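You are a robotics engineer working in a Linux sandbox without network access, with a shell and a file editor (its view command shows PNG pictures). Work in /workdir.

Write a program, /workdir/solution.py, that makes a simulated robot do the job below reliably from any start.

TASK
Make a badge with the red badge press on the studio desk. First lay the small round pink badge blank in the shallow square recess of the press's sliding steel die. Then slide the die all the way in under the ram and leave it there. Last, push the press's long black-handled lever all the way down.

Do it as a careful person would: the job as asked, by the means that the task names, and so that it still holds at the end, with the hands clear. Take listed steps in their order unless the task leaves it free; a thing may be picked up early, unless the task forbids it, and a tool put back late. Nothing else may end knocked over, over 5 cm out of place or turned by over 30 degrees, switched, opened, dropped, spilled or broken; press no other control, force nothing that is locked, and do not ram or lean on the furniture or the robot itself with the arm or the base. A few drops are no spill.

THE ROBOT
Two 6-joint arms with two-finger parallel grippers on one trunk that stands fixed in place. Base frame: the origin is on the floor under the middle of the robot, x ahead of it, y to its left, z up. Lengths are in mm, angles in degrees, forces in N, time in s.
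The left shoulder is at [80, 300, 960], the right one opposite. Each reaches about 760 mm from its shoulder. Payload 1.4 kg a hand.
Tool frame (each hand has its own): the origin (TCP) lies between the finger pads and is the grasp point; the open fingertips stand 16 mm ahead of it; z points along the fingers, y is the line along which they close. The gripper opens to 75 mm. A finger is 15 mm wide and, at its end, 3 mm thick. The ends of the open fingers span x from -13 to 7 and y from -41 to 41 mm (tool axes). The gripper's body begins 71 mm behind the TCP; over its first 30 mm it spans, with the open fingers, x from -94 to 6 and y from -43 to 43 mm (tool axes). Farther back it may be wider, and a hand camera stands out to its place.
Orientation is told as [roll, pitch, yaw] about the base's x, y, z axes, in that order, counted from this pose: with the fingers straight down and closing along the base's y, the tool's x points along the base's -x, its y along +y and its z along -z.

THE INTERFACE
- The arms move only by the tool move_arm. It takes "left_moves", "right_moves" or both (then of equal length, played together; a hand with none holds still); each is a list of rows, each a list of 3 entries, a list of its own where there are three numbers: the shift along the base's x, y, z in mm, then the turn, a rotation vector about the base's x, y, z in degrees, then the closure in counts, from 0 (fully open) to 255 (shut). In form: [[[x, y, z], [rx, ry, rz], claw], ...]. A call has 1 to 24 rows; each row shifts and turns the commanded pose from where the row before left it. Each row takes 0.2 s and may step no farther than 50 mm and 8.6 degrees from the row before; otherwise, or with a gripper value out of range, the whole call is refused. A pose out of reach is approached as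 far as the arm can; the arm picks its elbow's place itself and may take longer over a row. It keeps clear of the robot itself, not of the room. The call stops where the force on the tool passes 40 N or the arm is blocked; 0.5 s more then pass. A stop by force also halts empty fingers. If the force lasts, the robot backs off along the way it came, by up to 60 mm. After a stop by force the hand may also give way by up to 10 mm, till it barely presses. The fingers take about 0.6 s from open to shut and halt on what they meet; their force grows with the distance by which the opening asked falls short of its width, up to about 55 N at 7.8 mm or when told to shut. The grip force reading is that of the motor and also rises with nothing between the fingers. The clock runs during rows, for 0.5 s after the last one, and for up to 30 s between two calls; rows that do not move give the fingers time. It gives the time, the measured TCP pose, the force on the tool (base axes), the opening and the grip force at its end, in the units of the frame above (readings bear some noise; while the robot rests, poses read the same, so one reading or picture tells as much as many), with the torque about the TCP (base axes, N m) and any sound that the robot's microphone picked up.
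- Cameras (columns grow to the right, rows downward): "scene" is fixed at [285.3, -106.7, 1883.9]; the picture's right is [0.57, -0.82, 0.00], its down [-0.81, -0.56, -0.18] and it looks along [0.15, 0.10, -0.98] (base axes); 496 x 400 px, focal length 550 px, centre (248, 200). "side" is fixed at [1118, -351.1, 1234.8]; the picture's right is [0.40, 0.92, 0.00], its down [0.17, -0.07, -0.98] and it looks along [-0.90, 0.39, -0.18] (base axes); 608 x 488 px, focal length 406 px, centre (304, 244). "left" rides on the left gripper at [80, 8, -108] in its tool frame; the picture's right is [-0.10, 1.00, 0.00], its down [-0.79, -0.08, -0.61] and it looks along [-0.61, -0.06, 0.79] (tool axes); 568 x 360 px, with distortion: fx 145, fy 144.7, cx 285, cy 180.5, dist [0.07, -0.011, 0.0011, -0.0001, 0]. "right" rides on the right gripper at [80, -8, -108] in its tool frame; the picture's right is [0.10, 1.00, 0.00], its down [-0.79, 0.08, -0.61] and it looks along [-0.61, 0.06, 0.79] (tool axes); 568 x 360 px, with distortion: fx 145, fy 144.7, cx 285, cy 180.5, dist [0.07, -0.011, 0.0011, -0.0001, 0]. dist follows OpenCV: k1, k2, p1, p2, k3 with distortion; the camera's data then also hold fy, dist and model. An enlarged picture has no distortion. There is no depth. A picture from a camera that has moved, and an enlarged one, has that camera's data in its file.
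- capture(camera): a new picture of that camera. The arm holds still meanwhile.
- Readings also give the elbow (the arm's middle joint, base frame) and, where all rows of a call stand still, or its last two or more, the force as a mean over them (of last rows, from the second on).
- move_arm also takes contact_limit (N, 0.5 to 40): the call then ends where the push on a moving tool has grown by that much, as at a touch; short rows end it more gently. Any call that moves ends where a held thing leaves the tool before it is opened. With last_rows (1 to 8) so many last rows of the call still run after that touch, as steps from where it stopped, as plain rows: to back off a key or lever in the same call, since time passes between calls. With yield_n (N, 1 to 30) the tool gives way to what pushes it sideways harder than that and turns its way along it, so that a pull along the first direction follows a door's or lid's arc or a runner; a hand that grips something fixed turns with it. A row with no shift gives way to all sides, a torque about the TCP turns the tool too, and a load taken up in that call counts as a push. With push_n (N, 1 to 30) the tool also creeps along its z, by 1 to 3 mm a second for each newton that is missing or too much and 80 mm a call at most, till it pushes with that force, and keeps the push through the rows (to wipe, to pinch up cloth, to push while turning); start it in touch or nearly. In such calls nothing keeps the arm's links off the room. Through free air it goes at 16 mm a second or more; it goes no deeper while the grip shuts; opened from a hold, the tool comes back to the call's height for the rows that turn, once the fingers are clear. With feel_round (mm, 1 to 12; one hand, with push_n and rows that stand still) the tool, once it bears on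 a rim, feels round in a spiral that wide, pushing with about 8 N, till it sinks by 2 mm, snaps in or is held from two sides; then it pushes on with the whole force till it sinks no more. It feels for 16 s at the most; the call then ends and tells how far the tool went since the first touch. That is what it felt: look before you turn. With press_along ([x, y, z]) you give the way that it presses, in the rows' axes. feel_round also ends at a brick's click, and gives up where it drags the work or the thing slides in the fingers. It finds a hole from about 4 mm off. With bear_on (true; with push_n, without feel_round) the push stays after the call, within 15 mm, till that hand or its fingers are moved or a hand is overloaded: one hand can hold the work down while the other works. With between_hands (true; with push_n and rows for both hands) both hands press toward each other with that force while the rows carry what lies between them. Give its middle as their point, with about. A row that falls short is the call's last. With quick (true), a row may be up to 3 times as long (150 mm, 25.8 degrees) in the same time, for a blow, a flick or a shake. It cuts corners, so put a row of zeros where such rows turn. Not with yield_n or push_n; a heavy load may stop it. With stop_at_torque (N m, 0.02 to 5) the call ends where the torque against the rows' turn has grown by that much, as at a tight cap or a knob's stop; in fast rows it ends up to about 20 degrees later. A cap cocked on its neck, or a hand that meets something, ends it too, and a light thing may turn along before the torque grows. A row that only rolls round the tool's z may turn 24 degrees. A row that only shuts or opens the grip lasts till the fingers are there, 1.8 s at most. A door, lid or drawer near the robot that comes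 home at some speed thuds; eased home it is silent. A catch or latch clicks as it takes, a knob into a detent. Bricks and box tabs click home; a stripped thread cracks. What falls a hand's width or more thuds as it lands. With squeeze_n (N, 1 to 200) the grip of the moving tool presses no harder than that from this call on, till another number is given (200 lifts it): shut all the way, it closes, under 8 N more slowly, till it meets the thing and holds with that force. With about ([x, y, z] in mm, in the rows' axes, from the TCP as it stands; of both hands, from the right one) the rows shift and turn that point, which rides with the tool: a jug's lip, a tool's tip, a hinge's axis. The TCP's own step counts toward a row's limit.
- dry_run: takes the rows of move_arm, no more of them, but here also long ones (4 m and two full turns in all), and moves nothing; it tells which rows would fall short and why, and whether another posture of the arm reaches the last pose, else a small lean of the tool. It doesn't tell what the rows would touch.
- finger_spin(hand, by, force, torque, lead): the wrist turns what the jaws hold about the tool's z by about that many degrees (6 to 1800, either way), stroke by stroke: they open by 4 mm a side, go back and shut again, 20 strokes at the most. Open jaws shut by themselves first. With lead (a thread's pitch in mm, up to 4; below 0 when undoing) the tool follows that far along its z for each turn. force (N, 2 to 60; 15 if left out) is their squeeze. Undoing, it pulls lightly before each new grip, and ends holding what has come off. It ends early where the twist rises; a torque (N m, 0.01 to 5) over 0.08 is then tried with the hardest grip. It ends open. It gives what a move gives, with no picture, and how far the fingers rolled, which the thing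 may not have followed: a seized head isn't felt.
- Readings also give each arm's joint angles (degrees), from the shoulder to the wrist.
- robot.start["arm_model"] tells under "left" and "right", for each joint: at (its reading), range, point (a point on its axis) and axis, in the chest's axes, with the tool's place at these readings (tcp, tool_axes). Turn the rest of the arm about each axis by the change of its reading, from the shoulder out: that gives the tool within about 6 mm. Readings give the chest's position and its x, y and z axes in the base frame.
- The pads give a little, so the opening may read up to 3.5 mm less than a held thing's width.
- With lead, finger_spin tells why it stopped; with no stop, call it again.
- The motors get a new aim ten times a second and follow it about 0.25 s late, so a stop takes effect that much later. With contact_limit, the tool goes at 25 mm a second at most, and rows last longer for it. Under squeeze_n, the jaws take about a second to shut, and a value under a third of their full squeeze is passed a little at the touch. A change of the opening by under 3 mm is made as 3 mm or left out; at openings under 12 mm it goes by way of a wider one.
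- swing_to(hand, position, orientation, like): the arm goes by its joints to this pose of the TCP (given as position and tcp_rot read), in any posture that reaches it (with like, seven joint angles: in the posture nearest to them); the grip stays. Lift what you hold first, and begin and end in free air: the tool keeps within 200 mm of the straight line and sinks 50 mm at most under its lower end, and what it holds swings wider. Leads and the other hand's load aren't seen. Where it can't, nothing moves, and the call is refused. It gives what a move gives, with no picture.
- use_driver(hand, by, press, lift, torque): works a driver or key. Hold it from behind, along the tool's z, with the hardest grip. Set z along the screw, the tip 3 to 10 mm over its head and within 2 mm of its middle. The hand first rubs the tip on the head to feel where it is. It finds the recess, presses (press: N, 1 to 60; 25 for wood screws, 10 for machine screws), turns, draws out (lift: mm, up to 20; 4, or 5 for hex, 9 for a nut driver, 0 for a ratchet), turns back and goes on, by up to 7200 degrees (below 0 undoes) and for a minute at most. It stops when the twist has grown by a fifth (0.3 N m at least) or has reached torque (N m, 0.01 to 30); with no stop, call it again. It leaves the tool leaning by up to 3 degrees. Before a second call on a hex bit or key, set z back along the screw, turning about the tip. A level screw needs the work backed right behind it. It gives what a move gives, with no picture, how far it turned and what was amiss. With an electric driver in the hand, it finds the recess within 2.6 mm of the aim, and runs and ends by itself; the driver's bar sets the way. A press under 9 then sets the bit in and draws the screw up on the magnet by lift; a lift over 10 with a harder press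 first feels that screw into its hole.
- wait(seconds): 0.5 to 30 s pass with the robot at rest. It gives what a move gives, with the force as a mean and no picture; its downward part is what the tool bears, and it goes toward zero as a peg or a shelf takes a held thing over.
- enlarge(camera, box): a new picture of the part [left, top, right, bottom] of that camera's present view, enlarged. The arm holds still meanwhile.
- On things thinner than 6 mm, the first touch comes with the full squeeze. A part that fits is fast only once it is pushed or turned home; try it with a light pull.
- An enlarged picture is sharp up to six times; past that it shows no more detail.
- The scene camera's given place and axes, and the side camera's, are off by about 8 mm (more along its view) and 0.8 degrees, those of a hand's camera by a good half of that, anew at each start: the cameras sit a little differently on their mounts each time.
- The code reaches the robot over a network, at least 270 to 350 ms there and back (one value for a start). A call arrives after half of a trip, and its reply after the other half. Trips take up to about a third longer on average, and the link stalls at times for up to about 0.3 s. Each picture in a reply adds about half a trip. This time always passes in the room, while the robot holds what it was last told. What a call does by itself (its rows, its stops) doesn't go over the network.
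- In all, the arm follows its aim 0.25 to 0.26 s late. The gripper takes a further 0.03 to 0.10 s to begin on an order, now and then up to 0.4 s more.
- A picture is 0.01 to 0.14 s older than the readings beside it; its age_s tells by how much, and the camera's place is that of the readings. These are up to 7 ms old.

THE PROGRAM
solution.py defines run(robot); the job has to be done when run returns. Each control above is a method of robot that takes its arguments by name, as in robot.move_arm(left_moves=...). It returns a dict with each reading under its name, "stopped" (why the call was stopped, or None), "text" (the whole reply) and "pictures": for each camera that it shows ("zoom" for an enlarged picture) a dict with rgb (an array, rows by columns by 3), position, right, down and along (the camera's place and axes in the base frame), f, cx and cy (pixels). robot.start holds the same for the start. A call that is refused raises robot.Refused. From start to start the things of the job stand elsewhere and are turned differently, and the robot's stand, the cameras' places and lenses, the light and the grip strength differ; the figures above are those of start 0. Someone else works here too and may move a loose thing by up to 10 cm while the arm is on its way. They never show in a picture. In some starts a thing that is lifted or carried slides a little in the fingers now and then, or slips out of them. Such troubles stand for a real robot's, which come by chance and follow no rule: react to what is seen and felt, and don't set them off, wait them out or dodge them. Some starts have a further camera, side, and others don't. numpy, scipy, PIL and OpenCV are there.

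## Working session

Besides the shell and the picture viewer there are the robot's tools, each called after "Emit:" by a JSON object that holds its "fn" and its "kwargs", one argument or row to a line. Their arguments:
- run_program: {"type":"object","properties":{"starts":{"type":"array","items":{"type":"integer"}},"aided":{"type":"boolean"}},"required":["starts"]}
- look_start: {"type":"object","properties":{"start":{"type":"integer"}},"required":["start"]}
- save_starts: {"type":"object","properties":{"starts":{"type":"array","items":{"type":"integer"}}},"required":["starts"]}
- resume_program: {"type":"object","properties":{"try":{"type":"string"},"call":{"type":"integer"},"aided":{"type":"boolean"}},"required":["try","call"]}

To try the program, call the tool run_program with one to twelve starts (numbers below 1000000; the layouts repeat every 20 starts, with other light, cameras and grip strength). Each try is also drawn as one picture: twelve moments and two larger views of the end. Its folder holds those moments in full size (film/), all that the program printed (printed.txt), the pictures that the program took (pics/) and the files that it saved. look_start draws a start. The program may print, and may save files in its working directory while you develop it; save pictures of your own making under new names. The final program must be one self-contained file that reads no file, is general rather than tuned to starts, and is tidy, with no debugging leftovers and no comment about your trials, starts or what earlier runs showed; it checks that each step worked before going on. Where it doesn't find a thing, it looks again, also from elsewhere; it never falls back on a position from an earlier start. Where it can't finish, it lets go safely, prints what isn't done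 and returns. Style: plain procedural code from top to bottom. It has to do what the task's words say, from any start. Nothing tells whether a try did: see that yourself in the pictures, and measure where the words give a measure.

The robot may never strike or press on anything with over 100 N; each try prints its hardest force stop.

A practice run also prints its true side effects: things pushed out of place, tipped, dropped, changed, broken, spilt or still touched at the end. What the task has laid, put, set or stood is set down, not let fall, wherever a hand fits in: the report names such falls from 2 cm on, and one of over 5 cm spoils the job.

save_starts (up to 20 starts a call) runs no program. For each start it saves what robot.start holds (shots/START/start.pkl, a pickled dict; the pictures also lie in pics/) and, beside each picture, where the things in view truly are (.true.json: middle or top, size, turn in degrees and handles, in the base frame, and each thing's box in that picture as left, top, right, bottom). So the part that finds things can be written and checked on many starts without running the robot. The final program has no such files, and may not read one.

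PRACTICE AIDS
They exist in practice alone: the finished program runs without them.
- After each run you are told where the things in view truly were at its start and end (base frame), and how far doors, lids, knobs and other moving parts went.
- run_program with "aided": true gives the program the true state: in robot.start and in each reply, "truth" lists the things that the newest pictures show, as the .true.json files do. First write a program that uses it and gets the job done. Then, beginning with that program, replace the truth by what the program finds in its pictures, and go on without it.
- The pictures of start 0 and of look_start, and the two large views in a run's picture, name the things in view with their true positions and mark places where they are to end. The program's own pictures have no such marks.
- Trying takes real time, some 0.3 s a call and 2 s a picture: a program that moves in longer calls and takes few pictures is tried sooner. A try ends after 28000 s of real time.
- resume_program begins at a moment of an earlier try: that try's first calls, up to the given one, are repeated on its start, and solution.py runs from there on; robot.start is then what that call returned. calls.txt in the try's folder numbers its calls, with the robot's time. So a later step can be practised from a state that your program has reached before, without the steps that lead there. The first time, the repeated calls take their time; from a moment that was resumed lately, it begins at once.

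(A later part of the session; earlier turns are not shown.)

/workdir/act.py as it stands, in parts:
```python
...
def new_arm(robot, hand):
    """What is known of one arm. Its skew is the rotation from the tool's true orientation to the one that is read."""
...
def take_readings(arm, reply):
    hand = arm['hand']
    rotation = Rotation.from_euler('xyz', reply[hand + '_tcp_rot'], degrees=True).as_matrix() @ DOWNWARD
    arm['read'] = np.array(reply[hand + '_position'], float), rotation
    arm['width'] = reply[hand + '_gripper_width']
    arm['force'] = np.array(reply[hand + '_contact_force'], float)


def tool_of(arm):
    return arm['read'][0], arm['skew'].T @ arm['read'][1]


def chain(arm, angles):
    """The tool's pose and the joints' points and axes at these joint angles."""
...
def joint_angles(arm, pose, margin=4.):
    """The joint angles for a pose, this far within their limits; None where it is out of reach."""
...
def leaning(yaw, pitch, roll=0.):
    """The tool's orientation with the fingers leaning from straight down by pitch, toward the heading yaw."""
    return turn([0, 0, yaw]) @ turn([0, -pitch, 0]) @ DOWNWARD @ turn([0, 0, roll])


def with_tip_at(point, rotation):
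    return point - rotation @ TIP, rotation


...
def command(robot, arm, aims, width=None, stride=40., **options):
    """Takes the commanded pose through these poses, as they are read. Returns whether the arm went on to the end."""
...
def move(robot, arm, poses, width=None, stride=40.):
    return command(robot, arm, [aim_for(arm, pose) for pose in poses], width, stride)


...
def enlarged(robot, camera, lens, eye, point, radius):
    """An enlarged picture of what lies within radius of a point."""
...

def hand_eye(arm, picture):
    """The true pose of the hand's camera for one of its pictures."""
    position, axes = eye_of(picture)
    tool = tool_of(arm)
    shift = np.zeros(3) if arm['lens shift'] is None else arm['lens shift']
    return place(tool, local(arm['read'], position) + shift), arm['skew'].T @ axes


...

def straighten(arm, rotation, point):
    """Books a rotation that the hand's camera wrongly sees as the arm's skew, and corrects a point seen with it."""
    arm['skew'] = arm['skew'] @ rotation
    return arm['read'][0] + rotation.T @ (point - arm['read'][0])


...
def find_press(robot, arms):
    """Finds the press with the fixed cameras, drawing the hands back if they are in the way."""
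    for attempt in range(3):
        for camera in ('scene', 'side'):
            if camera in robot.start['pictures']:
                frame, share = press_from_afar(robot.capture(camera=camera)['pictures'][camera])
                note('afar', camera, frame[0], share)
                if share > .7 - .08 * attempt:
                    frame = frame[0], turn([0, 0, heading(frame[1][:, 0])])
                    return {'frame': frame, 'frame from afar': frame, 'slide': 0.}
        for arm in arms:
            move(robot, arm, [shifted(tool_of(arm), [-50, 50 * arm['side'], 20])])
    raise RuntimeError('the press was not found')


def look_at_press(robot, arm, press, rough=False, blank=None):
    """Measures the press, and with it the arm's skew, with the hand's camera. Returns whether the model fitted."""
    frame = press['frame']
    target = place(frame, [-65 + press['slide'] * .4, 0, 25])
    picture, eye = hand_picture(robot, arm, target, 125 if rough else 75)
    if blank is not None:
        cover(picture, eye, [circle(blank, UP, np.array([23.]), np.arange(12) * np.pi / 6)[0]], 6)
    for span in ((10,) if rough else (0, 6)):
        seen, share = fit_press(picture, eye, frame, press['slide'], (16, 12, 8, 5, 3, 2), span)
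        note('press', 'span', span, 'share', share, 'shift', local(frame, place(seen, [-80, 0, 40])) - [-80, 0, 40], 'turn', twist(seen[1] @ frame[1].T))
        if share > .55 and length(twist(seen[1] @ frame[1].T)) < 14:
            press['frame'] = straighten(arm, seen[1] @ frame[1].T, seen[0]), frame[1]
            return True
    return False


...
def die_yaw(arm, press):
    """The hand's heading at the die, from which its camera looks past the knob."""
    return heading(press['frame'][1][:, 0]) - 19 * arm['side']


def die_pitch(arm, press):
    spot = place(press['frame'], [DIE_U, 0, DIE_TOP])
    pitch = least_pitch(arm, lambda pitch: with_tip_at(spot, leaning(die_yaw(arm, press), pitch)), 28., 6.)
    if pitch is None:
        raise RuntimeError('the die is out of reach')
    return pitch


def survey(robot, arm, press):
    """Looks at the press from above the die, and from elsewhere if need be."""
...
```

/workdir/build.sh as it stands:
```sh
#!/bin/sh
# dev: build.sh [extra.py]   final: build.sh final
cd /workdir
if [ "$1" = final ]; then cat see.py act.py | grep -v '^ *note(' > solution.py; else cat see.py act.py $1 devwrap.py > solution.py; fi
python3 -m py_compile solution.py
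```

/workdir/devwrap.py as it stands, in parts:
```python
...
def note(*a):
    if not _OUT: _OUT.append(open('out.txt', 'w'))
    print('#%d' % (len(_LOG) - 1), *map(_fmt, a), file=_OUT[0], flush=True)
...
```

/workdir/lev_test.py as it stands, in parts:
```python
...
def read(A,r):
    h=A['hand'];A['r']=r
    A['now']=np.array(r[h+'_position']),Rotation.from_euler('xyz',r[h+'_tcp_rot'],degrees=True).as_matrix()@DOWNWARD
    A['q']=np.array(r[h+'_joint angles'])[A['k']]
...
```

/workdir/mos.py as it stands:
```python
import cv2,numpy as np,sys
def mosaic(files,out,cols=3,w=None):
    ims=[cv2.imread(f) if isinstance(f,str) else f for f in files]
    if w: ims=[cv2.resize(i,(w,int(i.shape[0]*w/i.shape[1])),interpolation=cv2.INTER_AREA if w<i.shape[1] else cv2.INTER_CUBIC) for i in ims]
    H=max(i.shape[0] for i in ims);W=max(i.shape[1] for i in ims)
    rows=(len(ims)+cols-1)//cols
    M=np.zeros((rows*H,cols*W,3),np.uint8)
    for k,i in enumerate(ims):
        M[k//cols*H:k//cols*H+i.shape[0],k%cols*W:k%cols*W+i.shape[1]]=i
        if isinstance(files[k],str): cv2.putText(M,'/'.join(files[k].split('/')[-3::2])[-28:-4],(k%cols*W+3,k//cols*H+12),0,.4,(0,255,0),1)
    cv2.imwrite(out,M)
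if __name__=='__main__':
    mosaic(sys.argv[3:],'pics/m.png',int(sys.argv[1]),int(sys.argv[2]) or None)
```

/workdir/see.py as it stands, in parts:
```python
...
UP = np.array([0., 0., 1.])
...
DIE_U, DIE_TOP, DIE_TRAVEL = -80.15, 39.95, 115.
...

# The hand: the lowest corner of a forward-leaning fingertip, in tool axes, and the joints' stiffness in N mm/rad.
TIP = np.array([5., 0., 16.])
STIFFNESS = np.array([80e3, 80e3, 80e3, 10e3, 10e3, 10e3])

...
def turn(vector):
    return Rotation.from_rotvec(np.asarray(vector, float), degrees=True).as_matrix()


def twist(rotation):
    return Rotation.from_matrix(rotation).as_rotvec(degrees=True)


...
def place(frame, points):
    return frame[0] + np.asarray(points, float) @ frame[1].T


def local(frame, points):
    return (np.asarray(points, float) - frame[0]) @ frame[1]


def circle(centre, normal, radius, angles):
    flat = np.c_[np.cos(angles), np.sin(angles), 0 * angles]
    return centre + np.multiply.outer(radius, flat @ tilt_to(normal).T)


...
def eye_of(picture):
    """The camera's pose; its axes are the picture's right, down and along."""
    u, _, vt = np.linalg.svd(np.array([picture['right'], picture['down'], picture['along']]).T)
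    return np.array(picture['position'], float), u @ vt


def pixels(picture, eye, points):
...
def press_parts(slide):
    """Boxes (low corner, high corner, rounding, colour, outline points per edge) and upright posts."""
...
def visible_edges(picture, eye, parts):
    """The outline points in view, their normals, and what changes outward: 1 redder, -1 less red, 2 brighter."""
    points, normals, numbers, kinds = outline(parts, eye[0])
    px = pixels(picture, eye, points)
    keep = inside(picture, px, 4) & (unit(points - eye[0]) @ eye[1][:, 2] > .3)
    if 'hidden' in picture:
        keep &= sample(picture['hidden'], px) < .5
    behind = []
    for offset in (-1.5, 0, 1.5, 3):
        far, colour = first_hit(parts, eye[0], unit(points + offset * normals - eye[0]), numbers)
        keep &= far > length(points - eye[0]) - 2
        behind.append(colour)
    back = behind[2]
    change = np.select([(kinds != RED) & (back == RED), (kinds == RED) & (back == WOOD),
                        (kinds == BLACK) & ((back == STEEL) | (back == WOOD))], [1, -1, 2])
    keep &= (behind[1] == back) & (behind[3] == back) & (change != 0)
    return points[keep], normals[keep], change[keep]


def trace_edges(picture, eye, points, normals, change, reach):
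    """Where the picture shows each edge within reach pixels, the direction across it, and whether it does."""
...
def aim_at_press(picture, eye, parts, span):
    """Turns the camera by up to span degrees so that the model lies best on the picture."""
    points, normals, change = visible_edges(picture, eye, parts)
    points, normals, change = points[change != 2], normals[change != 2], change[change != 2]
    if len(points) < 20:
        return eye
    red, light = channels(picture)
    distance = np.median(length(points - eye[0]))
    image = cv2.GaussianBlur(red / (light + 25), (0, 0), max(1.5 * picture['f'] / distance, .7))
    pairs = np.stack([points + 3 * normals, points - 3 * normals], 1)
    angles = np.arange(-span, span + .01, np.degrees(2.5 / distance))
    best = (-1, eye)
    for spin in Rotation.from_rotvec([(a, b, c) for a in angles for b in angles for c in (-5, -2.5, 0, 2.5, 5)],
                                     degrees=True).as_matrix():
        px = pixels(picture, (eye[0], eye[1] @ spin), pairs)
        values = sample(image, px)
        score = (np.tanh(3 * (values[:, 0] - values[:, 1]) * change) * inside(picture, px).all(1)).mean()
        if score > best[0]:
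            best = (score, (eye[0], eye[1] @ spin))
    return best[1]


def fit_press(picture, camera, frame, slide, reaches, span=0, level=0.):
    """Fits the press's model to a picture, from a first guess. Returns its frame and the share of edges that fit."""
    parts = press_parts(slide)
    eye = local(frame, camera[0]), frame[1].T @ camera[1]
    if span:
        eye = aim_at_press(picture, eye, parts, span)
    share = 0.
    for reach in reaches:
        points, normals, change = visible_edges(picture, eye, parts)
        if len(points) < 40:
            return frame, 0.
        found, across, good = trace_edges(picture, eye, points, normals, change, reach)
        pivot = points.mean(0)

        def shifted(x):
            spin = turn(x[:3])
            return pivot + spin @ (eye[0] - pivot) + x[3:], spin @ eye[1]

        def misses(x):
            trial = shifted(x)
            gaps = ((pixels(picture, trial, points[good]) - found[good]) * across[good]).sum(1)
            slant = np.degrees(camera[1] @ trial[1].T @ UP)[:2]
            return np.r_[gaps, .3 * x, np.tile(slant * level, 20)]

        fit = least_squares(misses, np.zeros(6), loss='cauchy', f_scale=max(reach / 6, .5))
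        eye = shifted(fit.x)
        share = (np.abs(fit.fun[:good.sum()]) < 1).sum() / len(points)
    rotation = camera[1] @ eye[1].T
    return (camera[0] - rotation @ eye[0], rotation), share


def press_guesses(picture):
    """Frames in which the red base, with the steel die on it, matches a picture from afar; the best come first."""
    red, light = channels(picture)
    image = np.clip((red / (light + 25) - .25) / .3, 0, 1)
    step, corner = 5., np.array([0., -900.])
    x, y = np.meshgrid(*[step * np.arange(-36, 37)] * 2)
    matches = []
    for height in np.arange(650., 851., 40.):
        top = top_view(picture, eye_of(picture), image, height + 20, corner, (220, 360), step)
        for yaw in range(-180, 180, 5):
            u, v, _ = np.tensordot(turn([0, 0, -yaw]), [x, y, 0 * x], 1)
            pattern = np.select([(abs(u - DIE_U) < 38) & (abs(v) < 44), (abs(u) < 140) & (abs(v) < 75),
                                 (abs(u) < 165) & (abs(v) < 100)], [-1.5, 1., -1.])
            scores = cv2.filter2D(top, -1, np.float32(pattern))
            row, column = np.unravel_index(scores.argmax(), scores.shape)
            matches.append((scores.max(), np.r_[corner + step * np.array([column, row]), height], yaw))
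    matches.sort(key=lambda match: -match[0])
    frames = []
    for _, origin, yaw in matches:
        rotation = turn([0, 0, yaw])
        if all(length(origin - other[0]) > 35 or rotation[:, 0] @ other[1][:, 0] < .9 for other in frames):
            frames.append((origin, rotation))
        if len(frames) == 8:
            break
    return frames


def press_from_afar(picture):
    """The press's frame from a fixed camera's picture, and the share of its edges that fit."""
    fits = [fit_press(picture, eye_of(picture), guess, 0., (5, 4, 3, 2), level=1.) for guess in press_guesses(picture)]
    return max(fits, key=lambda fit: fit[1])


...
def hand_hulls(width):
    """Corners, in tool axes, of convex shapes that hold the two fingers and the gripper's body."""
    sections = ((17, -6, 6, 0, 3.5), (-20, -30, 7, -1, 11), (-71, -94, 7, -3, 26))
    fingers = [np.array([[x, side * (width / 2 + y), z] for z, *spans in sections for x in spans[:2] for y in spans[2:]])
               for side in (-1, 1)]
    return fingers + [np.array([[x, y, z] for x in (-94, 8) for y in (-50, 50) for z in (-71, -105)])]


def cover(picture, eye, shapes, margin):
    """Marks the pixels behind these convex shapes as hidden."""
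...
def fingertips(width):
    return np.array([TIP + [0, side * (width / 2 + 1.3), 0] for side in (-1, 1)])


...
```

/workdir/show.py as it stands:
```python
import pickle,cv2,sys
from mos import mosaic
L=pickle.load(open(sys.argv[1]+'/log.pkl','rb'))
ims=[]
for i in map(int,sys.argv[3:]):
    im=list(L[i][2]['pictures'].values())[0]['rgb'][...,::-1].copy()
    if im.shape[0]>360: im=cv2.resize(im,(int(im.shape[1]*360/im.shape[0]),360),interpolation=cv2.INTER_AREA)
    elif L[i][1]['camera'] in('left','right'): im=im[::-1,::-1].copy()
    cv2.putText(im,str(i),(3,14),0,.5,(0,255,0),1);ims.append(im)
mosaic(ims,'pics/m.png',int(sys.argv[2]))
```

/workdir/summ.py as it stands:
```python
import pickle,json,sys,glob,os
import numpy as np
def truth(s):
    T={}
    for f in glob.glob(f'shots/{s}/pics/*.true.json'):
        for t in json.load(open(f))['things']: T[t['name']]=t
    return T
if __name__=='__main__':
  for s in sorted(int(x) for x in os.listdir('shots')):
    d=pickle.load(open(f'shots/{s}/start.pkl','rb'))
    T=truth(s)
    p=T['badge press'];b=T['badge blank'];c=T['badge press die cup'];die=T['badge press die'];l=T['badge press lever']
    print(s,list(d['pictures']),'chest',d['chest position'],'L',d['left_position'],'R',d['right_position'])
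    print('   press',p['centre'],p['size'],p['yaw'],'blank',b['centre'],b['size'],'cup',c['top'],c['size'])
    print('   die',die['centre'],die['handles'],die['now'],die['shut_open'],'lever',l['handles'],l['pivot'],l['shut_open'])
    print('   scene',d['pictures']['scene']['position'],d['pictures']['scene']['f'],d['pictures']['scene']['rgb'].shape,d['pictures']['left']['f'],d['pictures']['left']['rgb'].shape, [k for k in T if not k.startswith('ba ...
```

View /workdir/pics/m.png

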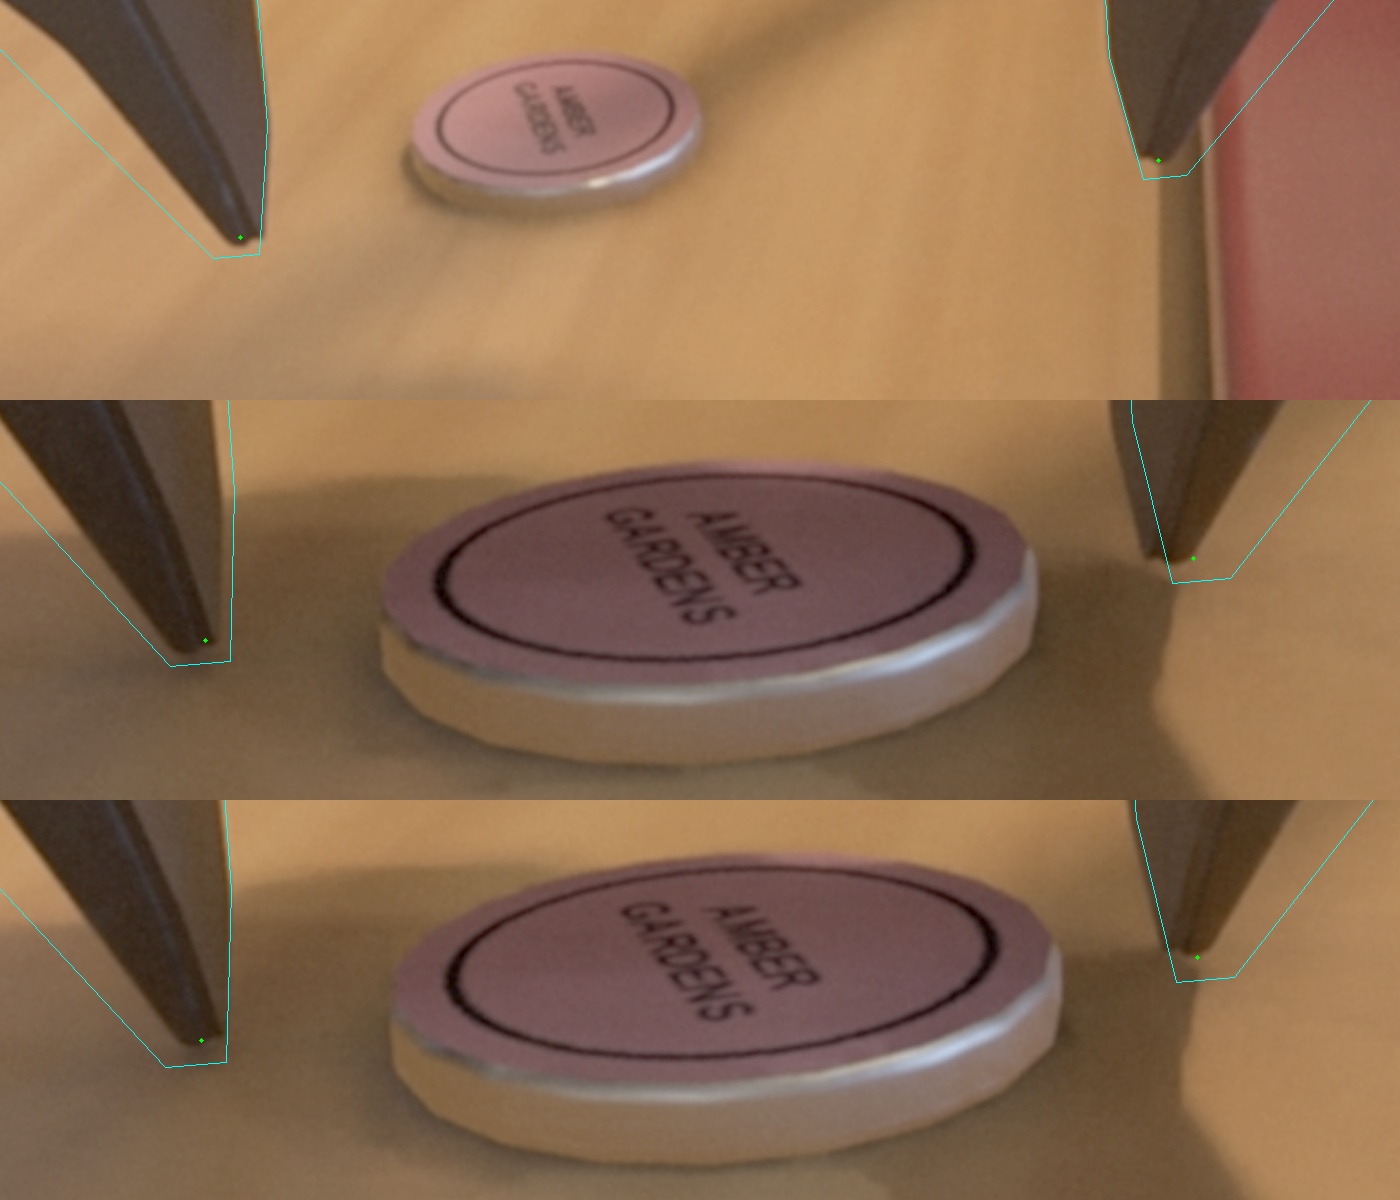

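```bash
cd /workdir && cat > t10.py <<'E'
import pickle
exec(open('see.py').read());exec(open('act.py').read())
np.set_printoptions(suppress=True,linewidth=200)
L=pickle.load(open('runs/010_start0/log.pkl','rb'))
class Rb: start=L[0][2]
arm=new_arm(Rb,'left');print(arm['mount'])
print({k:v for k,v in L[20][2]['pictures']['zoom'].items() if k!='rgb'},L[20][2]['text'],L[20][2].keys())
for i,(n,k,r) in enumerate(L):
    if n=='move_arm': take_readings(arm,r)
    if n=='enlarge' and k['camera']=='left':
        e=eye_of(r['pictures']['zoom']);R=e[1]@arm['mount'][1].T;p=e[0]-R@arm['mount'][0]
        print(i,(p-arm['read'][0]).round(2),twist(R@arm['read'][1].T).round(2),end=' |' if i%2 else '\n')
E
python3 t10.py
```

```text
(array([  80.09010244,    8.29326999, -108.61844762]), array([[-0.09685928, -0.78688304, -0.60945333],
       [ 0.99529807, -0.0766682 , -0.05919231],
       [-0.00014827, -0.61232105,  0.7906092 ]]))
{'position': array([528.7,  88. , 798.6]), 'right': array([0.5488, 0.8341, 0.0555]), 'down': array([ 0.1906, -0.1895,  0.9632]), 'along': array([ 0.814, -0.518, -0.263]), 'f': 812.5, 'cx': 281.2, 'cy': 275.8, 'age_s': 0.114} 5.60 times; it has an f, cx and cy of its own dict_keys(['stopped', 'text', '5.60 times; it has an f, cx and cy of its own', 'truth', 'pictures'])
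5 [-0.18 -0.34  0.44] [0.03 0.03 0.01] |9 [ 0.29 -0.17  0.54] [0.03 0.08 0.03] |11 [0.1  0.02 0.22] [-0.01  0.06 -0.07] |12 [0.1  0.02 0.22] [-0.01  0.06 -0.07]
16 [-0.71  0.75 -1.99] [ 0.17  0.38 -0.  ]
18 [ 0.78 -0.34  1.23] [-0.03 -0.12 -0.04]
20 [0.6  0.99 0.18] [0.04 0.11 0.11]
22 [-0.05 -0.04  0.17] [0.02 0.02 0.01]
24 [ 0.53 -0.    0.32] [ 0.04 -0.01  0.03]
26 [0.44 0.07 0.15] [ 0.04 -0.01 -0.01]
28 [0.56 0.12 0.44] [-0.03  0.03  0.01]
31 [ 0.39 -0.08  0.56] [ 0.04  0.01 -0.03] |33 [ 0.04 -0.83  0.66] [ 0.01 -0.01 -0.03] |36 [-0.7  -0.19  0.43] [ 0.02  0.02 -0.03]
37 [-0.7  -0.2   0.44] [ 0.02  0.02 -0.03] |39 [-0.39  0.03  0.5 ] [ 0.05  0.03 -0.05] |40 [-0.39  0.03  0.39] [ 0.05  0.04 -0.05]
42 [-0.35 -0.22  0.69] [-0.05  0.04 -0.04]
43 [-0.35 -0.22  0.69] [-0.05  0.04 -0.04] |45 [-0.68 -0.45  0.05] [ 0.02  0.03 -0.07] |46 [-0.57 -0.46  0.18] [ 0.01  0.02 -0.07]
48 [-0.28 -0.34 -0.13] [-0.    0.07 -0.08]
49 [-0.26 -0.45  0.03] [-0.02  0.05 -0.07] |51 [-0.81 -1.08  0.48] [ 0.04  0.05 -0.08] |52 [-0.81 -1.09  0.5 ] [ 0.03  0.05 -0.08]
54 [-0.17 -0.04  0.07] [0.05 0.04 0.02]
55 [-0.18 -0.05 -0.02] [0.05 0.03 0.02] |58 [ 0.03 -0.13  0.47] [ 0.02  0.03 -0.06]
60 [-0.09 -0.25  0.63] [0.01 0.02 0.03]
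61 [-0.08 -0.35  0.65] [0.01 0.01 0.03] |
```

```bash
cd /workdir && python3 - <<'E'
s=open('see.py').read()
s=s.replace("""# The hand: the lowest corner of a forward-leaning fingertip, in tool axes, and the joints' stiffness in N mm/rad.
TIP = np.array([5., 0., 16.])
""","""# In tool axes: the corner on which a forward-leaning fingertip touches down, and its end as the hand's camera sees it.
TIP, APEX = np.array([7., 0., 16.]), np.array([5., 0., 15.1])
# The joints' stiffness in N mm/rad, from the shoulder to the wrist.
""")
s=s.replace("return np.array([TIP + [0, side * (width / 2 + 1.3), 0] for side in (-1, 1)])","return np.array([APEX + [0, side * (width / 2 + 1.3), 0] for side in (-1, 1)])")
s=s.replace('''    """The outline points in view, their normals, and what changes outward: 1 redder, -1 less red, 2 brighter."""''','''    """The outline points in view, their normals, what changes outward (1 redder, -1 less red, 2 brighter) and
    which of them slide with the die."""''')
s=s.replace("    return points[keep], normals[keep], change[keep]\n","    return points[keep], normals[keep], change[keep], np.isin(numbers[keep], (3, 4, 7))\n")
s=s.replace("""    points, normals, change = visible_edges(picture, eye, parts)
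    points, normals, change = points[change""","""    points, normals, change, _ = visible_edges(picture, eye, parts)
    points, normals, change = points[change""")
a=s.index('def fit_press');b=s.index('def press_guesses')
s=s[:a]+'''def fit_press(picture, camera, frame, slide, reaches, span=0, level=0.):
    """Fits the press's model to a picture. Returns its frame, the die's slide and the share of the edges that fit."""
    eye = local(frame, camera[0]), frame[1].T @ camera[1]
    if span:
        eye = aim_at_press(picture, eye, press_parts(slide), span)
    for reach in reaches:
        points, normals, change, sliding = visible_edges(picture, eye, press_parts(slide))
        if len(points) < 40:
            return frame, slide, 0.
        found, across, good = trace_edges(picture, eye, points, normals, change, reach)
        pivot = points.mean(0)

        def moved_eye(x):
            spin = turn(x[:3])
            return pivot + spin @ (eye[0] - pivot) + x[3:6], spin @ eye[1]

        def misses(x):
            trial = moved_eye(x)
            px = pixels(picture, trial, points + np.outer(sliding, [x[6], 0, 0]))
            slant = np.degrees(camera[1] @ trial[1].T @ UP)[:2]
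            return np.r_[((px - found) * across).sum(1)[good], .3 * x, np.tile(slant * level, 20)]

        fit = least_squares(misses, np.zeros(7), loss='cauchy', f_scale=max(reach / 6, .5))
        eye, slide = moved_eye(fit.x), slide + fit.x[6]
    fits = np.zeros(len(points), bool)
    fits[good] = np.abs(fit.fun[:good.sum()]) < 1
    rotation = camera[1] @ eye[1].T
    return (camera[0] - rotation @ eye[0], rotation), slide, min(fits.mean(), .2 + fits[sliding].sum() / max(sliding.sum(), 20))


'''+s[b:]
s=s.replace('''"""The press's frame from a fixed camera's picture, and the share of its edges that fit."""''','''"""The best fit of the press to a fixed camera's picture."""''').replace("return max(fits, key=lambda fit: fit[1])","return max(fits, key=lambda fit: fit[2])")
open('see.py','w').write(s)
s=open('act.py').read()
s=s.replace("frame, share = press_from_afar(","frame, slide, share = press_from_afar(").replace("'slide': 0.}","'slide': slide}")
s=s.replace("seen, share = fit_press(","seen, slide, share = fit_press(").replace("'share', share, 'shift'","'share', share, 'slide', slide, 'shift'")
s=s.replace("seen[0]), frame[1]\n            return True","seen[0]), frame[1]\n            press['slide'] = slide\n            return True")
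a=s.index('def hand_eye');b=s.index('def straighten')
s=s[:a]+'''def hand_eye(arm):
    """The true pose of the hand's camera."""
    tool = tool_of(arm)
    shift = 0 if arm['lens shift'] is None else arm['lens shift']
    return place(tool, arm['mount'][0] + shift), tool[1] @ arm['mount'][1]


def hand_picture(robot, arm, point, radius):
    """An enlarged picture from the hand's camera, with the fingers marked as hidden, and the camera's pose."""
    picture = enlarged(robot, arm['hand'], arm['lens'], hand_eye(arm), point, radius)
    position, axes = eye_of(picture)
    rotation = axes @ arm['mount'][1].T
    arm['read'] = position - rotation @ arm['mount'][0], rotation
    margin = int((5 if arm['lens shift'] is None else 1) * picture['f'] / 145)
    cover(picture, hand_eye(arm), [place(tool_of(arm), hull) for hull in hand_hulls(arm['width'])], margin)
    return picture, hand_eye(arm)


'''+s[b:]
s=s.replace("""        tool = tool_of(arm)
        shots.append((*hand_picture(robot, arm, place(tool, TIP), 42), tool, arm['width']))""","""        picture, eye = hand_picture(robot, arm, place(tool_of(arm), APEX), 42)
        shots.append((picture, eye, tool_of(arm), arm['width']))""")
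open('act.py','w').write(s)
E
cat > x_land.py <<'E'

def run(robot):
    arms = [new_arm(robot, hand) for hand in ('left', 'right')]
    press = find_press(robot, arms); arm = arms[0]
    survey(robot, arm, press)
    rot = leaning(die_yaw(arm, press), die_pitch(arm, press))
    pose = with_tip_at(place(press['frame'], [DIE_U, 0, DIE_TOP + 16]), rot)
    move(robot, arm, [pose], 39); move(robot, arm, [pose]); look_at_press(robot, arm, press)
    base = arm['aim']; rng = np.random.default_rng(0); Rp = press['frame'][1]
    def jaim(aim, dq):
        q = joint_angles(arm, (aim[0], arm['skew'].T @ aim[1]), 0.)
        return chain(arm, q + dq)[0]
    for name, dq, n in (('j1.5', np.array([1., -1.5, -1.5, -1.5, 0, 0]), 3), ('j2.5', np.array([1.5, -2., -2., -3, 0, 0]), 6)):
        rows = []
        for k in range(7):
            d = rng.uniform(-1.5, 1.5, 3); aim = shifted(base, d)
            command(robot, arm, [jaim(aim, dq)] * 2, stride=25.)
            up = arm['read'][0] - aim[0]
            command(robot, arm, [jaim(aim, dq * (1 - (i + 1) / n)) for i in range(n)] + [aim, aim], stride=50.)
            r1 = arm['read'][0] - aim[0]
            look_at_press(robot, arm, press)
            rows.append(np.r_[Rp.T @ up, Rp.T @ r1, Rp.T @ (arm['read'][0] - aim[0]), local(press['frame'], place(tool_of(arm), TIP)) - Rp.T @ d])
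        rows = np.array(rows)
        note('RES', name, 'mean', rows.mean(0)); note('RES sd', rows[1:].std(0))
        for r in rows: note('RES  ', r[6:] - rows.mean(0)[6:])
E
./build.sh x_land.py
```

```text
(no output)
```

Emit:
{"fn": "run_program", "kwargs": {
  "starts": [11,2]
}}

```text
start 11: the program ran to its end; ended at 14 s after 9 calls; force stops 0; side effects: badger die was not taken as far as it goes; picture: runs/011_start11/film.png
truly, at the start (base frame, mm): badge blank middle [628.0, 181.0, 747.0], turned 128.0 degrees; badge press die cup top [573.0, -78.0, 782.0], turned -135.0 degrees; badge press die middle [570.0, -75.0, 774.0], slid to 0.0 (shut 0.0, open 115.0); badge press lever middle [628.0, -133.0, 1084.0], turned to -0.0 degrees (shut 0.0, open 55.0); plectrum middle [425.0, -126.0, 746.0], turned -135.0 degrees; badge press ram middle [654.0, -159.0, 845.0], slid to 0.0 (shut 0.0, open 29.0); badge press middle [629.0, -134.0, 840.0], turned -135.0 degrees
truly, at the end (base frame, mm): badge blank middle [628.0, 181.0, 747.0], turned 128.0 degrees; badge press die cup top [573.0, -78.0, 782.0], turned -135.0 degrees; badge press die middle [570.0, -75.0, 774.0], slid to 0.0 (shut 0.0, open 115.0); badge press lever middle [628.0, -133.0, 1084.0], turned to -0.0 degrees (shut 0.0, open 55.0); badge press ram middle [654.0, -159.0, 845.0], slid to 0.0 (shut 0.0, open 29.0); badge press middle [629.0, -134.0, 840.0], turned -135.0 degrees; plectrum middle [425.0, -126.0, 746.0], turned -135.0 degrees; keyboard pitch wheel middle [822.0, -56.0, 804.0], turned to -0.0 degrees (shut -40.0, open 40.0); keyboard modulation wheel middle [837.0, -71.0, 804.0], turned to -0.0 degrees (shut -40.0, open 40.0); c two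 key middle [855.0, -93.0, 798.0], slid to -0.0 (shut 0.0, open 9.0); d two key middle [867.0, -116.0, 798.0], slid to -0.0 (shut 0.0, open 9.0); c sharp two key middle [886.0, -81.0, 804.0], slid to -0.0 (shut 0.0, open 9.0); e two key middle [890.0, -129.0, 798.0], slid to -0.0 (shut 0.0, open 9.0); d sharp two key middle [902.0, -98.0, 804.0], slid to -0.0 (shut 0.0, open 9.0); f two key middle [904.0, -143.0, 798.0], slid to -0.0 (shut 0.0, open 9.0); g two key middle [917.0, -166.0, 798.0], slid to -0.0 (shut 0.0, open 9.0)
truly, parts that move: badge press die slides from 0 (shut) to 115 (open) mm: 0 at the start, 0 to 0 on the way, 0 at the end; badge press lever turns from 0 (shut) to 55 (open) degrees: -0 at the start, -0 to -0 on the way, -0 at the end; badge press ram slides from 0 (shut) to 29 (open) mm: 0 at the start, 0 to 0 on the way, 0 at the end; keyboard pitch wheel turns from -40 (shut) to 40 (open) degrees: -0 at the start, -0 to -0 on the way, -0 at the end; keyboard modulation wheel turns from -40 (shut) to 40 (open) degrees: -0 at the start, -0 to -0 on the way, -0 at the end; c two key slides from 0 (shut) to 9 (open) mm: -0 at the start, -0 to -0 on the way, -0 at the end; d two key slides from 0 (shut) to 9 (open) mm: -0 at the start, -0 to -0 on the way, -0 at the end; c sharp two key slides from 0 (shut) to 9 (open) mm: -0 at the start, -0 to -0 on the way, -0 at the end
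(_Spy(robot))
         ~~~~^^^^^^^^^^^^^
  File "solution.py", line 851, in run
    survey(robot, arm, press)
    ~~~~~~^^^^^^^^^^^^^^^^^^^
  File "solution.py", line 737, in survey
    raise RuntimeError('the hand camera does not see the press')
RuntimeError: the hand camera does not see the press

start 2: the program ran to its end; ended at 69 s after 48 calls; force stops 0; side effects: badger die was not taken as far as it goes; picture: runs/011_start2/film.png
truly, at the start (base frame, mm): badge blank middle [405.0, 434.0, 747.0], turned 153.0 degrees; badge press die cup top [360.0, 300.0, 782.0], turned -90.0 degrees; badge press die middle [355.0, 300.0, 774.0], slid to 0.0 (shut 0.0, open 115.0); badge press lever middle [439.0, 300.0, 1084.0], turned to -0.0 degrees (shut 0.0, open 55.0); plectrum middle [290.0, 161.0, 746.0], turned -90.0 degrees; badge press ram middle [475.0, 300.0, 845.0], slid to 0.0 (shut 0.0, open 29.0); badge press middle [440.0, 300.0, 840.0], turned -90.0 degrees; keyboard pitch wheel middle [521.0, 492.0, 804.0], turned to -0.0 degrees (shut -40.0, open 40.0); keyboard modulation wheel middle [542.0, 492.0, 804.0], turned to -0.0 degrees (shut -40.0, open 40.0); c two key middle [570.0, 488.0, 798.0], slid to -0.0 (shut 0.0, open 9.0); d two key middle [595.0, 481.0, 798.0], slid to -0.0 (shut 0.0, open 9.0); c sharp two key middle [584.0, 519.0, 804.0], slid to -0.0 (shut 0.0, open 9.0); e two key middle [620.0, 488.0, 798.0], slid to -0.0 (shut 0.0, open 9.0); d sharp two key middle [607.0, 519.0, 804.0], slid to -0.0 (shut 0.0, open 9.0); f two key middle [641.0, 488.0, 798.0], slid to -0.0 (shut 0.0, open 9.0); g two key middle [666.0, 481.0, 798.0], slid to -0.0 (shut 0.0, open 9.0)
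truly, at the end (base frame, mm): badge blank middle [405.0, 434.0, 747.0], turned 153.0 degrees; badge press die cup top [360.0, 300.0, 782.0], turned -90.0 degrees; badge press die middle [355.0, 300.0, 774.0], slid to 0.0 (shut 0.0, open 115.0); badge press lever middle [439.0, 300.0, 1084.0], turned to -0.0 degrees (shut 0.0, open 55.0); badge press ram middle [475.0, 300.0, 845.0], slid to 0.0 (shut 0.0, open 29.0); badge press middle [440.0, 300.0, 840.0], turned -90.0 degrees; plectrum middle [290.0, 161.0, 746.0], turned -90.0 degrees; keyboard pitch wheel middle [521.0, 492.0, 804.0], turned to -0.0 degrees (shut -40.0, open 40.0); keyboard modulation wheel middle [542.0, 492.0, 804.0], turned to -0.0 degrees (shut -40.0, open 40.0); c two key middle [570.0, 488.0, 798.0], slid to -0.0 (shut 0.0, open 9.0); d two key middle [595.0, 481.0, 798.0], slid to -0.0 (shut 0.0, open 9.0); c sharp two key middle [584.0, 519.0, 804.0], slid to -0.0 (shut 0.0, open 9.0); e two key middle [620.0, 488.0, 798.0], slid to -0.0 (shut 0.0, open 9.0); d sharp two key middle [607.0, 519.0, 804.0], slid to -0.0 (shut 0.0, open 9.0); f two key middle [641.0, 488.0, 798.0], slid to -0.0 (shut 0.0, open 9.0); g two key middle [666.0, 481.0, 798.0], slid to -0.0 (shut 0.0, open 9.0)
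truly, parts that move: badge press die slides from 0 (shut) to 115 (open) mm: 0 at the start, 0 to 0 on the way, 0 at the end; badge press lever turns from 0 (shut) to 55 (open) degrees: -0 at the start, -0 to -0 on the way, -0 at the end; badge press ram slides from 0 (shut) to 29 (open) mm: 0 at the start, 0 to 0 on the way, 0 at the end; keyboard pitch wheel turns from -40 (shut) to 40 (open) degrees: -0 at the start, -0 to -0 on the way, -0 at the end; keyboard modulation wheel turns from -40 (shut) to 40 (open) degrees: -0 at the start, -0 to -0 on the way, -0 at the end; c two key slides from 0 (shut) to 9 (open) mm: -0 at the start, -0 to -0 on the way, -0 at the end; d two key slides from 0 (shut) to 9 (open) mm: -0 at the start, -0 to -0 on the way, -0 at the end; c sharp two key slides from 0 (shut) to 9 (open) mm: -0 at the start, -0 to -0 on the way, -0 at the end
```

```bash
cd /workdir && cut -c1-220 runs/011_start11/out.txt | head -12; cut -c1-220 runs/011_start2/out.txt; python3 show.py runs/011_start11 3 4 6 9 2>&1 | tail -1; cat runs/011_start11/calls.txt | cut -c1-150
```

```text
#1 afar scene [663.03 -138.56 757.59] 0.91
#2 travel [-120.75 11.98 131.37] miss [2.91 2.03 4.54]
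#3 press span 10 share 0.43 slide 20.43 shift [-26.64 -17.02 -12.55] turn [0.77 0.56 -1.18]
#5 travel [-154.65 41.60 146.76] miss [-0.96 -1.57 -0.44]
#6 press span 10 share 0.44 slide 18.37 shift [-25.05 -15.55 -16.04] turn [0.21 0.71 -0.61]
#8 travel [-135.20 -18.21 166.57] miss [2.60 1.87 3.94]
#9 press span 10 share 0.20 slide 33.89 shift [-32.00 -14.53 -11.47] turn [0.38 0.33 -0.87]
#9 Traceback (most recent call last):
  File "solution.py", line 900, in run
    try: _run(_Spy(robot))
         ~~~~^^^^^^^^^^^^^
  File "solution.py", line 851, in run
#1 afar scene [445.37 302.64 735.89] 0.80
#2 travel [-117.97 11.02 132.18] miss [-0.56 0.59 -0.77]
#3 press span 10 share 0.82 slide -5.77 shift [2.01 -1.55 19.16] turn [-0.00 -2.18 -0.87]
#6 press span 0 share 0.92 slide -4.34 shift [-1.83 -3.02 -0.69] turn [-0.11 -0.00 -0.17]
#9 press span 0 share 0.91 slide -3.34 shift [-0.94 1.39 -0.03] turn [-0.20 0.06 0.24]
#12 press span 0 share 0.90 slide -4.00 shift [0.65 0.08 -0.24] turn [0.07 -0.01 -0.05]
#15 press span 0 share 0.91 slide -3.55 shift [-0.48 0.02 0.23] turn [0.02 0.05 -0.01]
#18 press span 0 share 0.92 slide -3.47 shift [-0.13 0.11 -0.25] turn [-0.04 -0.05 0.04]
#21 press span 0 share 0.92 slide -3.63 shift [0.24 -0.02 0.19] turn [-0.05 0.02 0.01]
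#24 press span 0 share 0.90 slide -3.85 shift [0.04 -0.52 0.01] turn [0.12 0.01 -0.14]
#27 press span 0 share 0.88 slide -3.50 shift [-0.11 0.38 -0.14] turn [-0.10 -0.05 0.15]
#27 RES j1.5 mean [14.40 -3.31 11.71 4.33 0.07 3.24 4.52 -0.09 3.66 -70.32 0.26 59.60]
#27 RES sd [0.73 0.39 0.45 0.57 0.45 0.51 0.57 0.52 0.47 0.66 0.62 0.50]
#27 RES   [0.22 0.24 0.71 0.52 0.27 0.59]
#27 RES   [-0.25 0.04 -0.12 -0.61 0.01 0.00]
#27 RES   [-0.14 -0.43 0.12 -0.12 -0.46 0.02]
#27 RES   [0.66 -0.99 0.29 0.85 -1.18 0.42]
#27 RES   [-1.09 0.43 -1.10 -1.17 0.26 -1.16]
#27 RES   [0.46 0.21 0.21 0.38 0.67 0.16]
#27 RES   [0.14 0.49 -0.11 0.16 0.44 -0.04]
#30 press span 0 share 0.91 slide -3.63 shift [-0.09 0.04 -0.07] turn [0.01 0.01 -0.04]
#33 press span 0 share 0.87 slide -3.58 shift [0.29 -0.05 -0.07] turn [0.01 0.05 -0.00]
#36 press span 0 share 0.86 slide -3.69 shift [-0.10 -0.30 0.19] turn [0.06 -0.03 -0.09]
#39 press span 0 share 0.88 slide -3.63 shift [-0.02 0.63 0.16] turn [-0.04 -0.00 0.10]
#42 press span 0 share 0.86 slide -3.57 shift [-0.13 -0.12 -0.47] turn [0.00 -0.03 0.06]
#45 press span 0 share 0.87 slide -3.38 shift [0.11 0.08 0.42] turn [-0.01 -0.04 -0.05]
#48 press span 0 share 0.92 slide -3.78 shift [-0.36 -0.22 -0.16] turn [0.13 0.05 0.02]
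#48 RES j2.5 mean [23.75 -5.31 18.21 4.68 0.36 2.44 4.81 0.16 2.76 -70.03 0.41 58.79]
#48 RES sd [0.65 0.49 0.53 0.65 0.39 0.47 0.67 0.42 0.44 0.76 0.54 0.46]
#48 RES   [0.37 0.08 0.65 0.50 0.11 0.72]
#48 RES   [0.40 -0.14 0.38 0.24 -0.04 0.53]
#48 RES   [-1.33 0.43 -0.68 -1.55 0.85 -0.74]
#48 RES   [0.22 0.42 0.57 0.20 0.16 0.36]
#48 RES   [0.74 -0.83 -0.35 0.75 -0.96 -0.10]
#48 RES   [-0.46 -0.02 -0.39 -0.52 -0.24 -0.56]
#48 RES   [0.07 0.06 -0.19 0.38 0.11 -0.20]
IndexError: list index out of range
1 0.2 s capture
2 6.0 s move_arm
3 6.4 s enlarge
4 8.7 s move_arm
5 9.7 s move_arm
6 10.1 s enlarge
7 12.6 s move_arm
8 13.8 s move_arm
9 14.2 s enlarge
```

```bash
cd /workdir && cat > dev.py <<'E'
import pickle,sys,time
exec(open('see.py').read());exec(open('act.py').read())
from mos import mosaic
np.set_printoptions(suppress=True,linewidth=200,precision=2)
def note(*a): pass
from summ import truth
def load(run):
    return pickle.load(open(f'runs/{run}/log.pkl','rb'))
def true_frame(s):
    T=truth(s%20);c=np.array(T['badge press']['centre']);c[2]=745
    return c,turn([0,0,T['badge press']['yaw']+90])
def shot(L,i,hand='left'):
    class Rb: start=L[0][2]
    arm=new_arm(Rb,hand);j=max(k for k in range(i) if L[k][0] in('move_arm','start'));take_readings(arm,L[j][2])
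    p=dict(L[i][2]['pictures']['zoom']);e=eye_of(p);R=e[1]@arm['mount'][1].T;arm['read']=e[0]-R@arm['mount'][0],R
    cover(p,e,[place(arm['read'],h) for h in hand_hulls(arm['width'])],int(4*p['f']/145))
    return p,e,arm
def overlay(p,e,frame,slide,k=1.5,reach=3):
    eye=local(frame,e[0]),frame[1].T@e[1]
    im=cv2.resize((255*(p['rgb'][...,::-1]/255.)**.7).astype(np.uint8),None,fx=k,fy=k,interpolation=cv2.INTER_CUBIC)
    X,N,ch,sl=visible_edges(p,eye,press_parts(slide));f,ac,g=trace_edges(p,eye,X,N,ch,reach);px=pixels(p,eye,X);r=((px-f)*ac).sum(1)
    for q,rr,gg in zip(px,r,g): cv2.circle(im,tuple(((q+.5)*k).astype(int)),1,(0,255,0) if gg and abs(rr)<.5 else (0,255,255) if gg and abs(rr)<1 else (255,0,255),-1)
    return im[::-1,::-1].copy()
E
cat > t11.py <<'E'
from dev import *
ims=[]
for run,s,i in (('011_start11',11,3),('011_start2',2,3),('011_start2',2,9),('010_start0',0,42)):
    L=load(run);p,e,arm=shot(L,i)
    fr,sl,sh=fit_press(p,e,true_frame(s),0.,(16,12,8,5,3,2),6)
    print(run,i,local(true_frame(s),fr[0]),sl,sh);ims.append(overlay(p,e,fr,sl))
mosaic(ims,'pics/m.png',2)
E
python3 t11.py
```

```text
011_start11 3 [-4.77  2.37 -0.71] 0.4188128263048026 0.9441860465116279
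011_start2 3 [ 2.95 -0.02 13.1 ] 0.13788829466825014 0.9110576923076923
011_start2 9 [ 4.81 -1.14 10.52] -3.3353484678533363 0.9209039548022598
010_start0 42 [ 5.68 -2.87 -1.98] 0.031591851674826615 0.8538461538461539
```

View /workdir/pics/m.png

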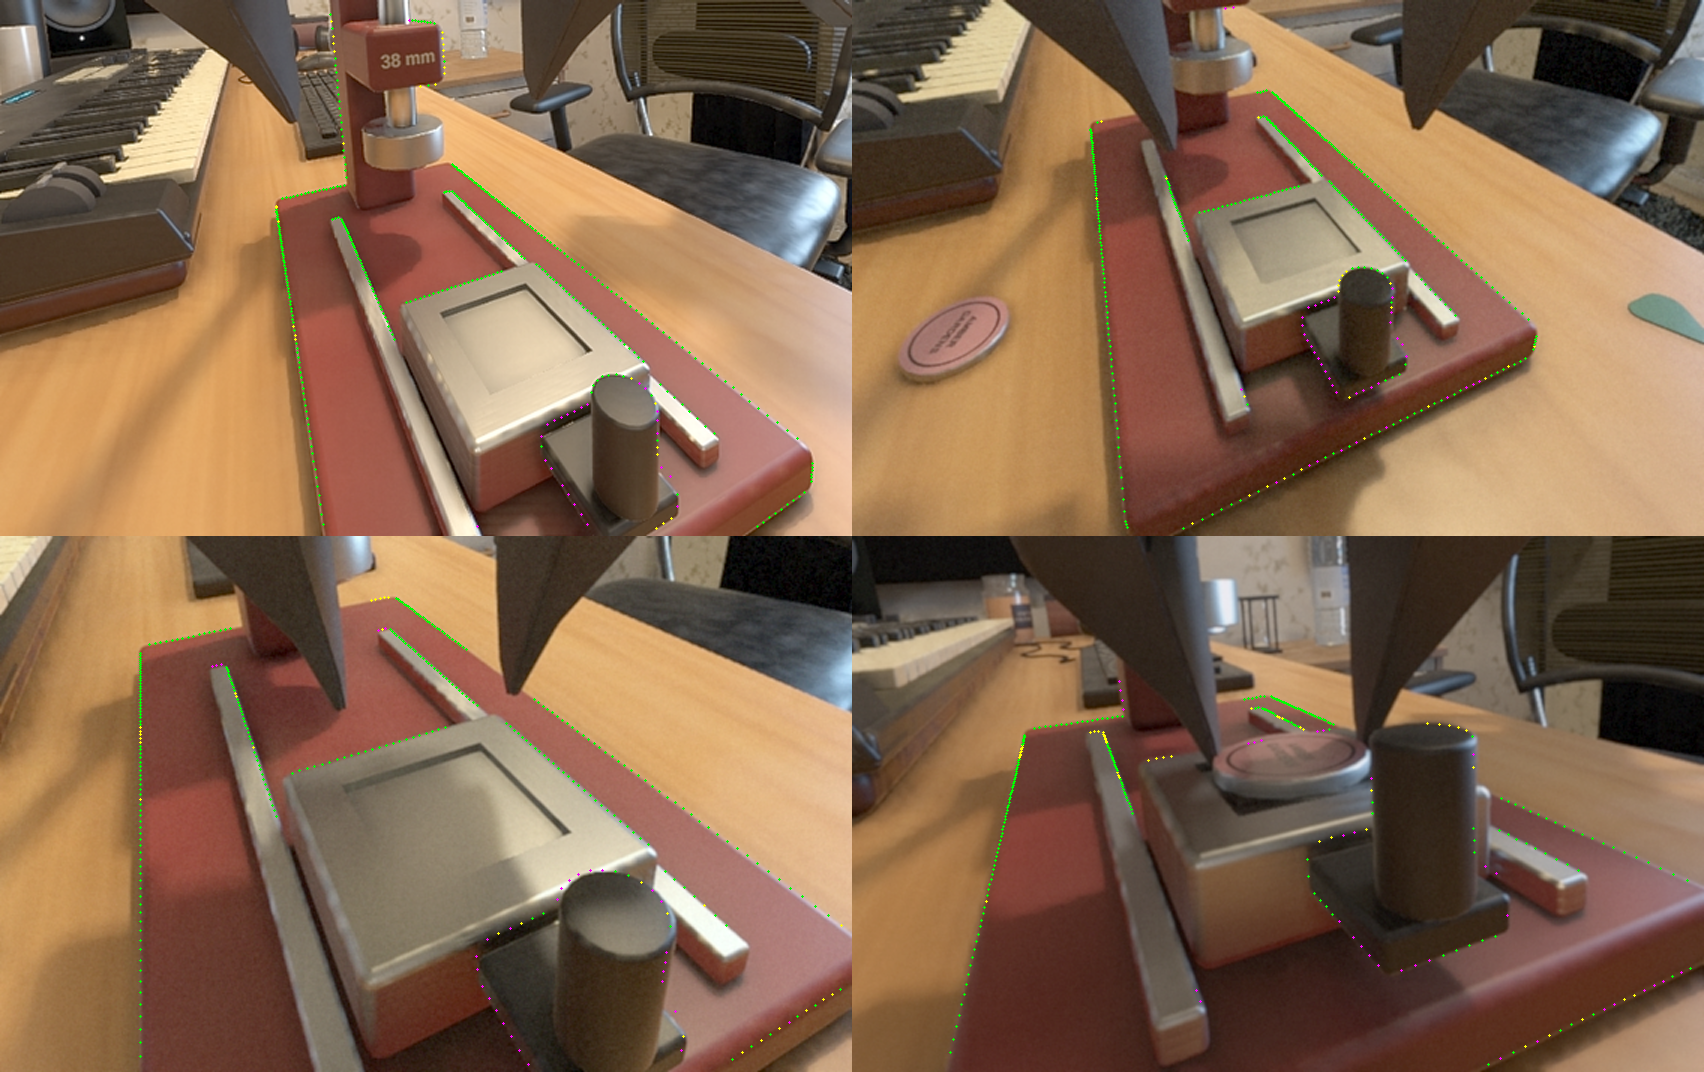

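```bash
cd /workdir && python3 - <<'E'
s=open('see.py').read()
s=s.replace("px = pixels(picture, trial, points + np.outer(sliding, [x[6], 0, 0]))","px = pixels(picture, trial, points + np.outer(sliding, [x[6] * (reach < 6), 0, 0]))")
open('see.py','w').write(s)
s=open('act.py').read()
s=s.replace("(16, 12, 8, 5, 3, 2), span)","(24, 16, 12, 8, 5, 3, 2), span)")
open('act.py','w').write(s)
E
cat > x_data.py <<'E'

def run(robot):
    arms = [new_arm(robot, hand) for hand in ('left', 'right')]
    press = find_press(robot, arms); arm = arms[0]
    survey(robot, arm, press)
    pitch = die_pitch(arm, press); note('pitch', pitch)
    for h, dy in ((50, 0), (14, 0), (14, -8)):
        rot = leaning(die_yaw(arm, press) + dy, pitch + (2 if dy else 0))
        pose = with_tip_at(place(press['frame'], [DIE_U, 0, DIE_TOP + h]), rot)
        move(robot, arm, [pose, pose], 39)
        look_at_press(robot, arm, press, rough=True); note('DATA', press['frame'][0], press['frame'][1], arm['skew'])
        for c, r in (([-95, 0, 30], 80), ([-88, 0, 40], 30)):
            hand_picture(robot, arm, place(press['frame'], c), r)
E
./build.sh x_data.py
```

```text
(no output)
```

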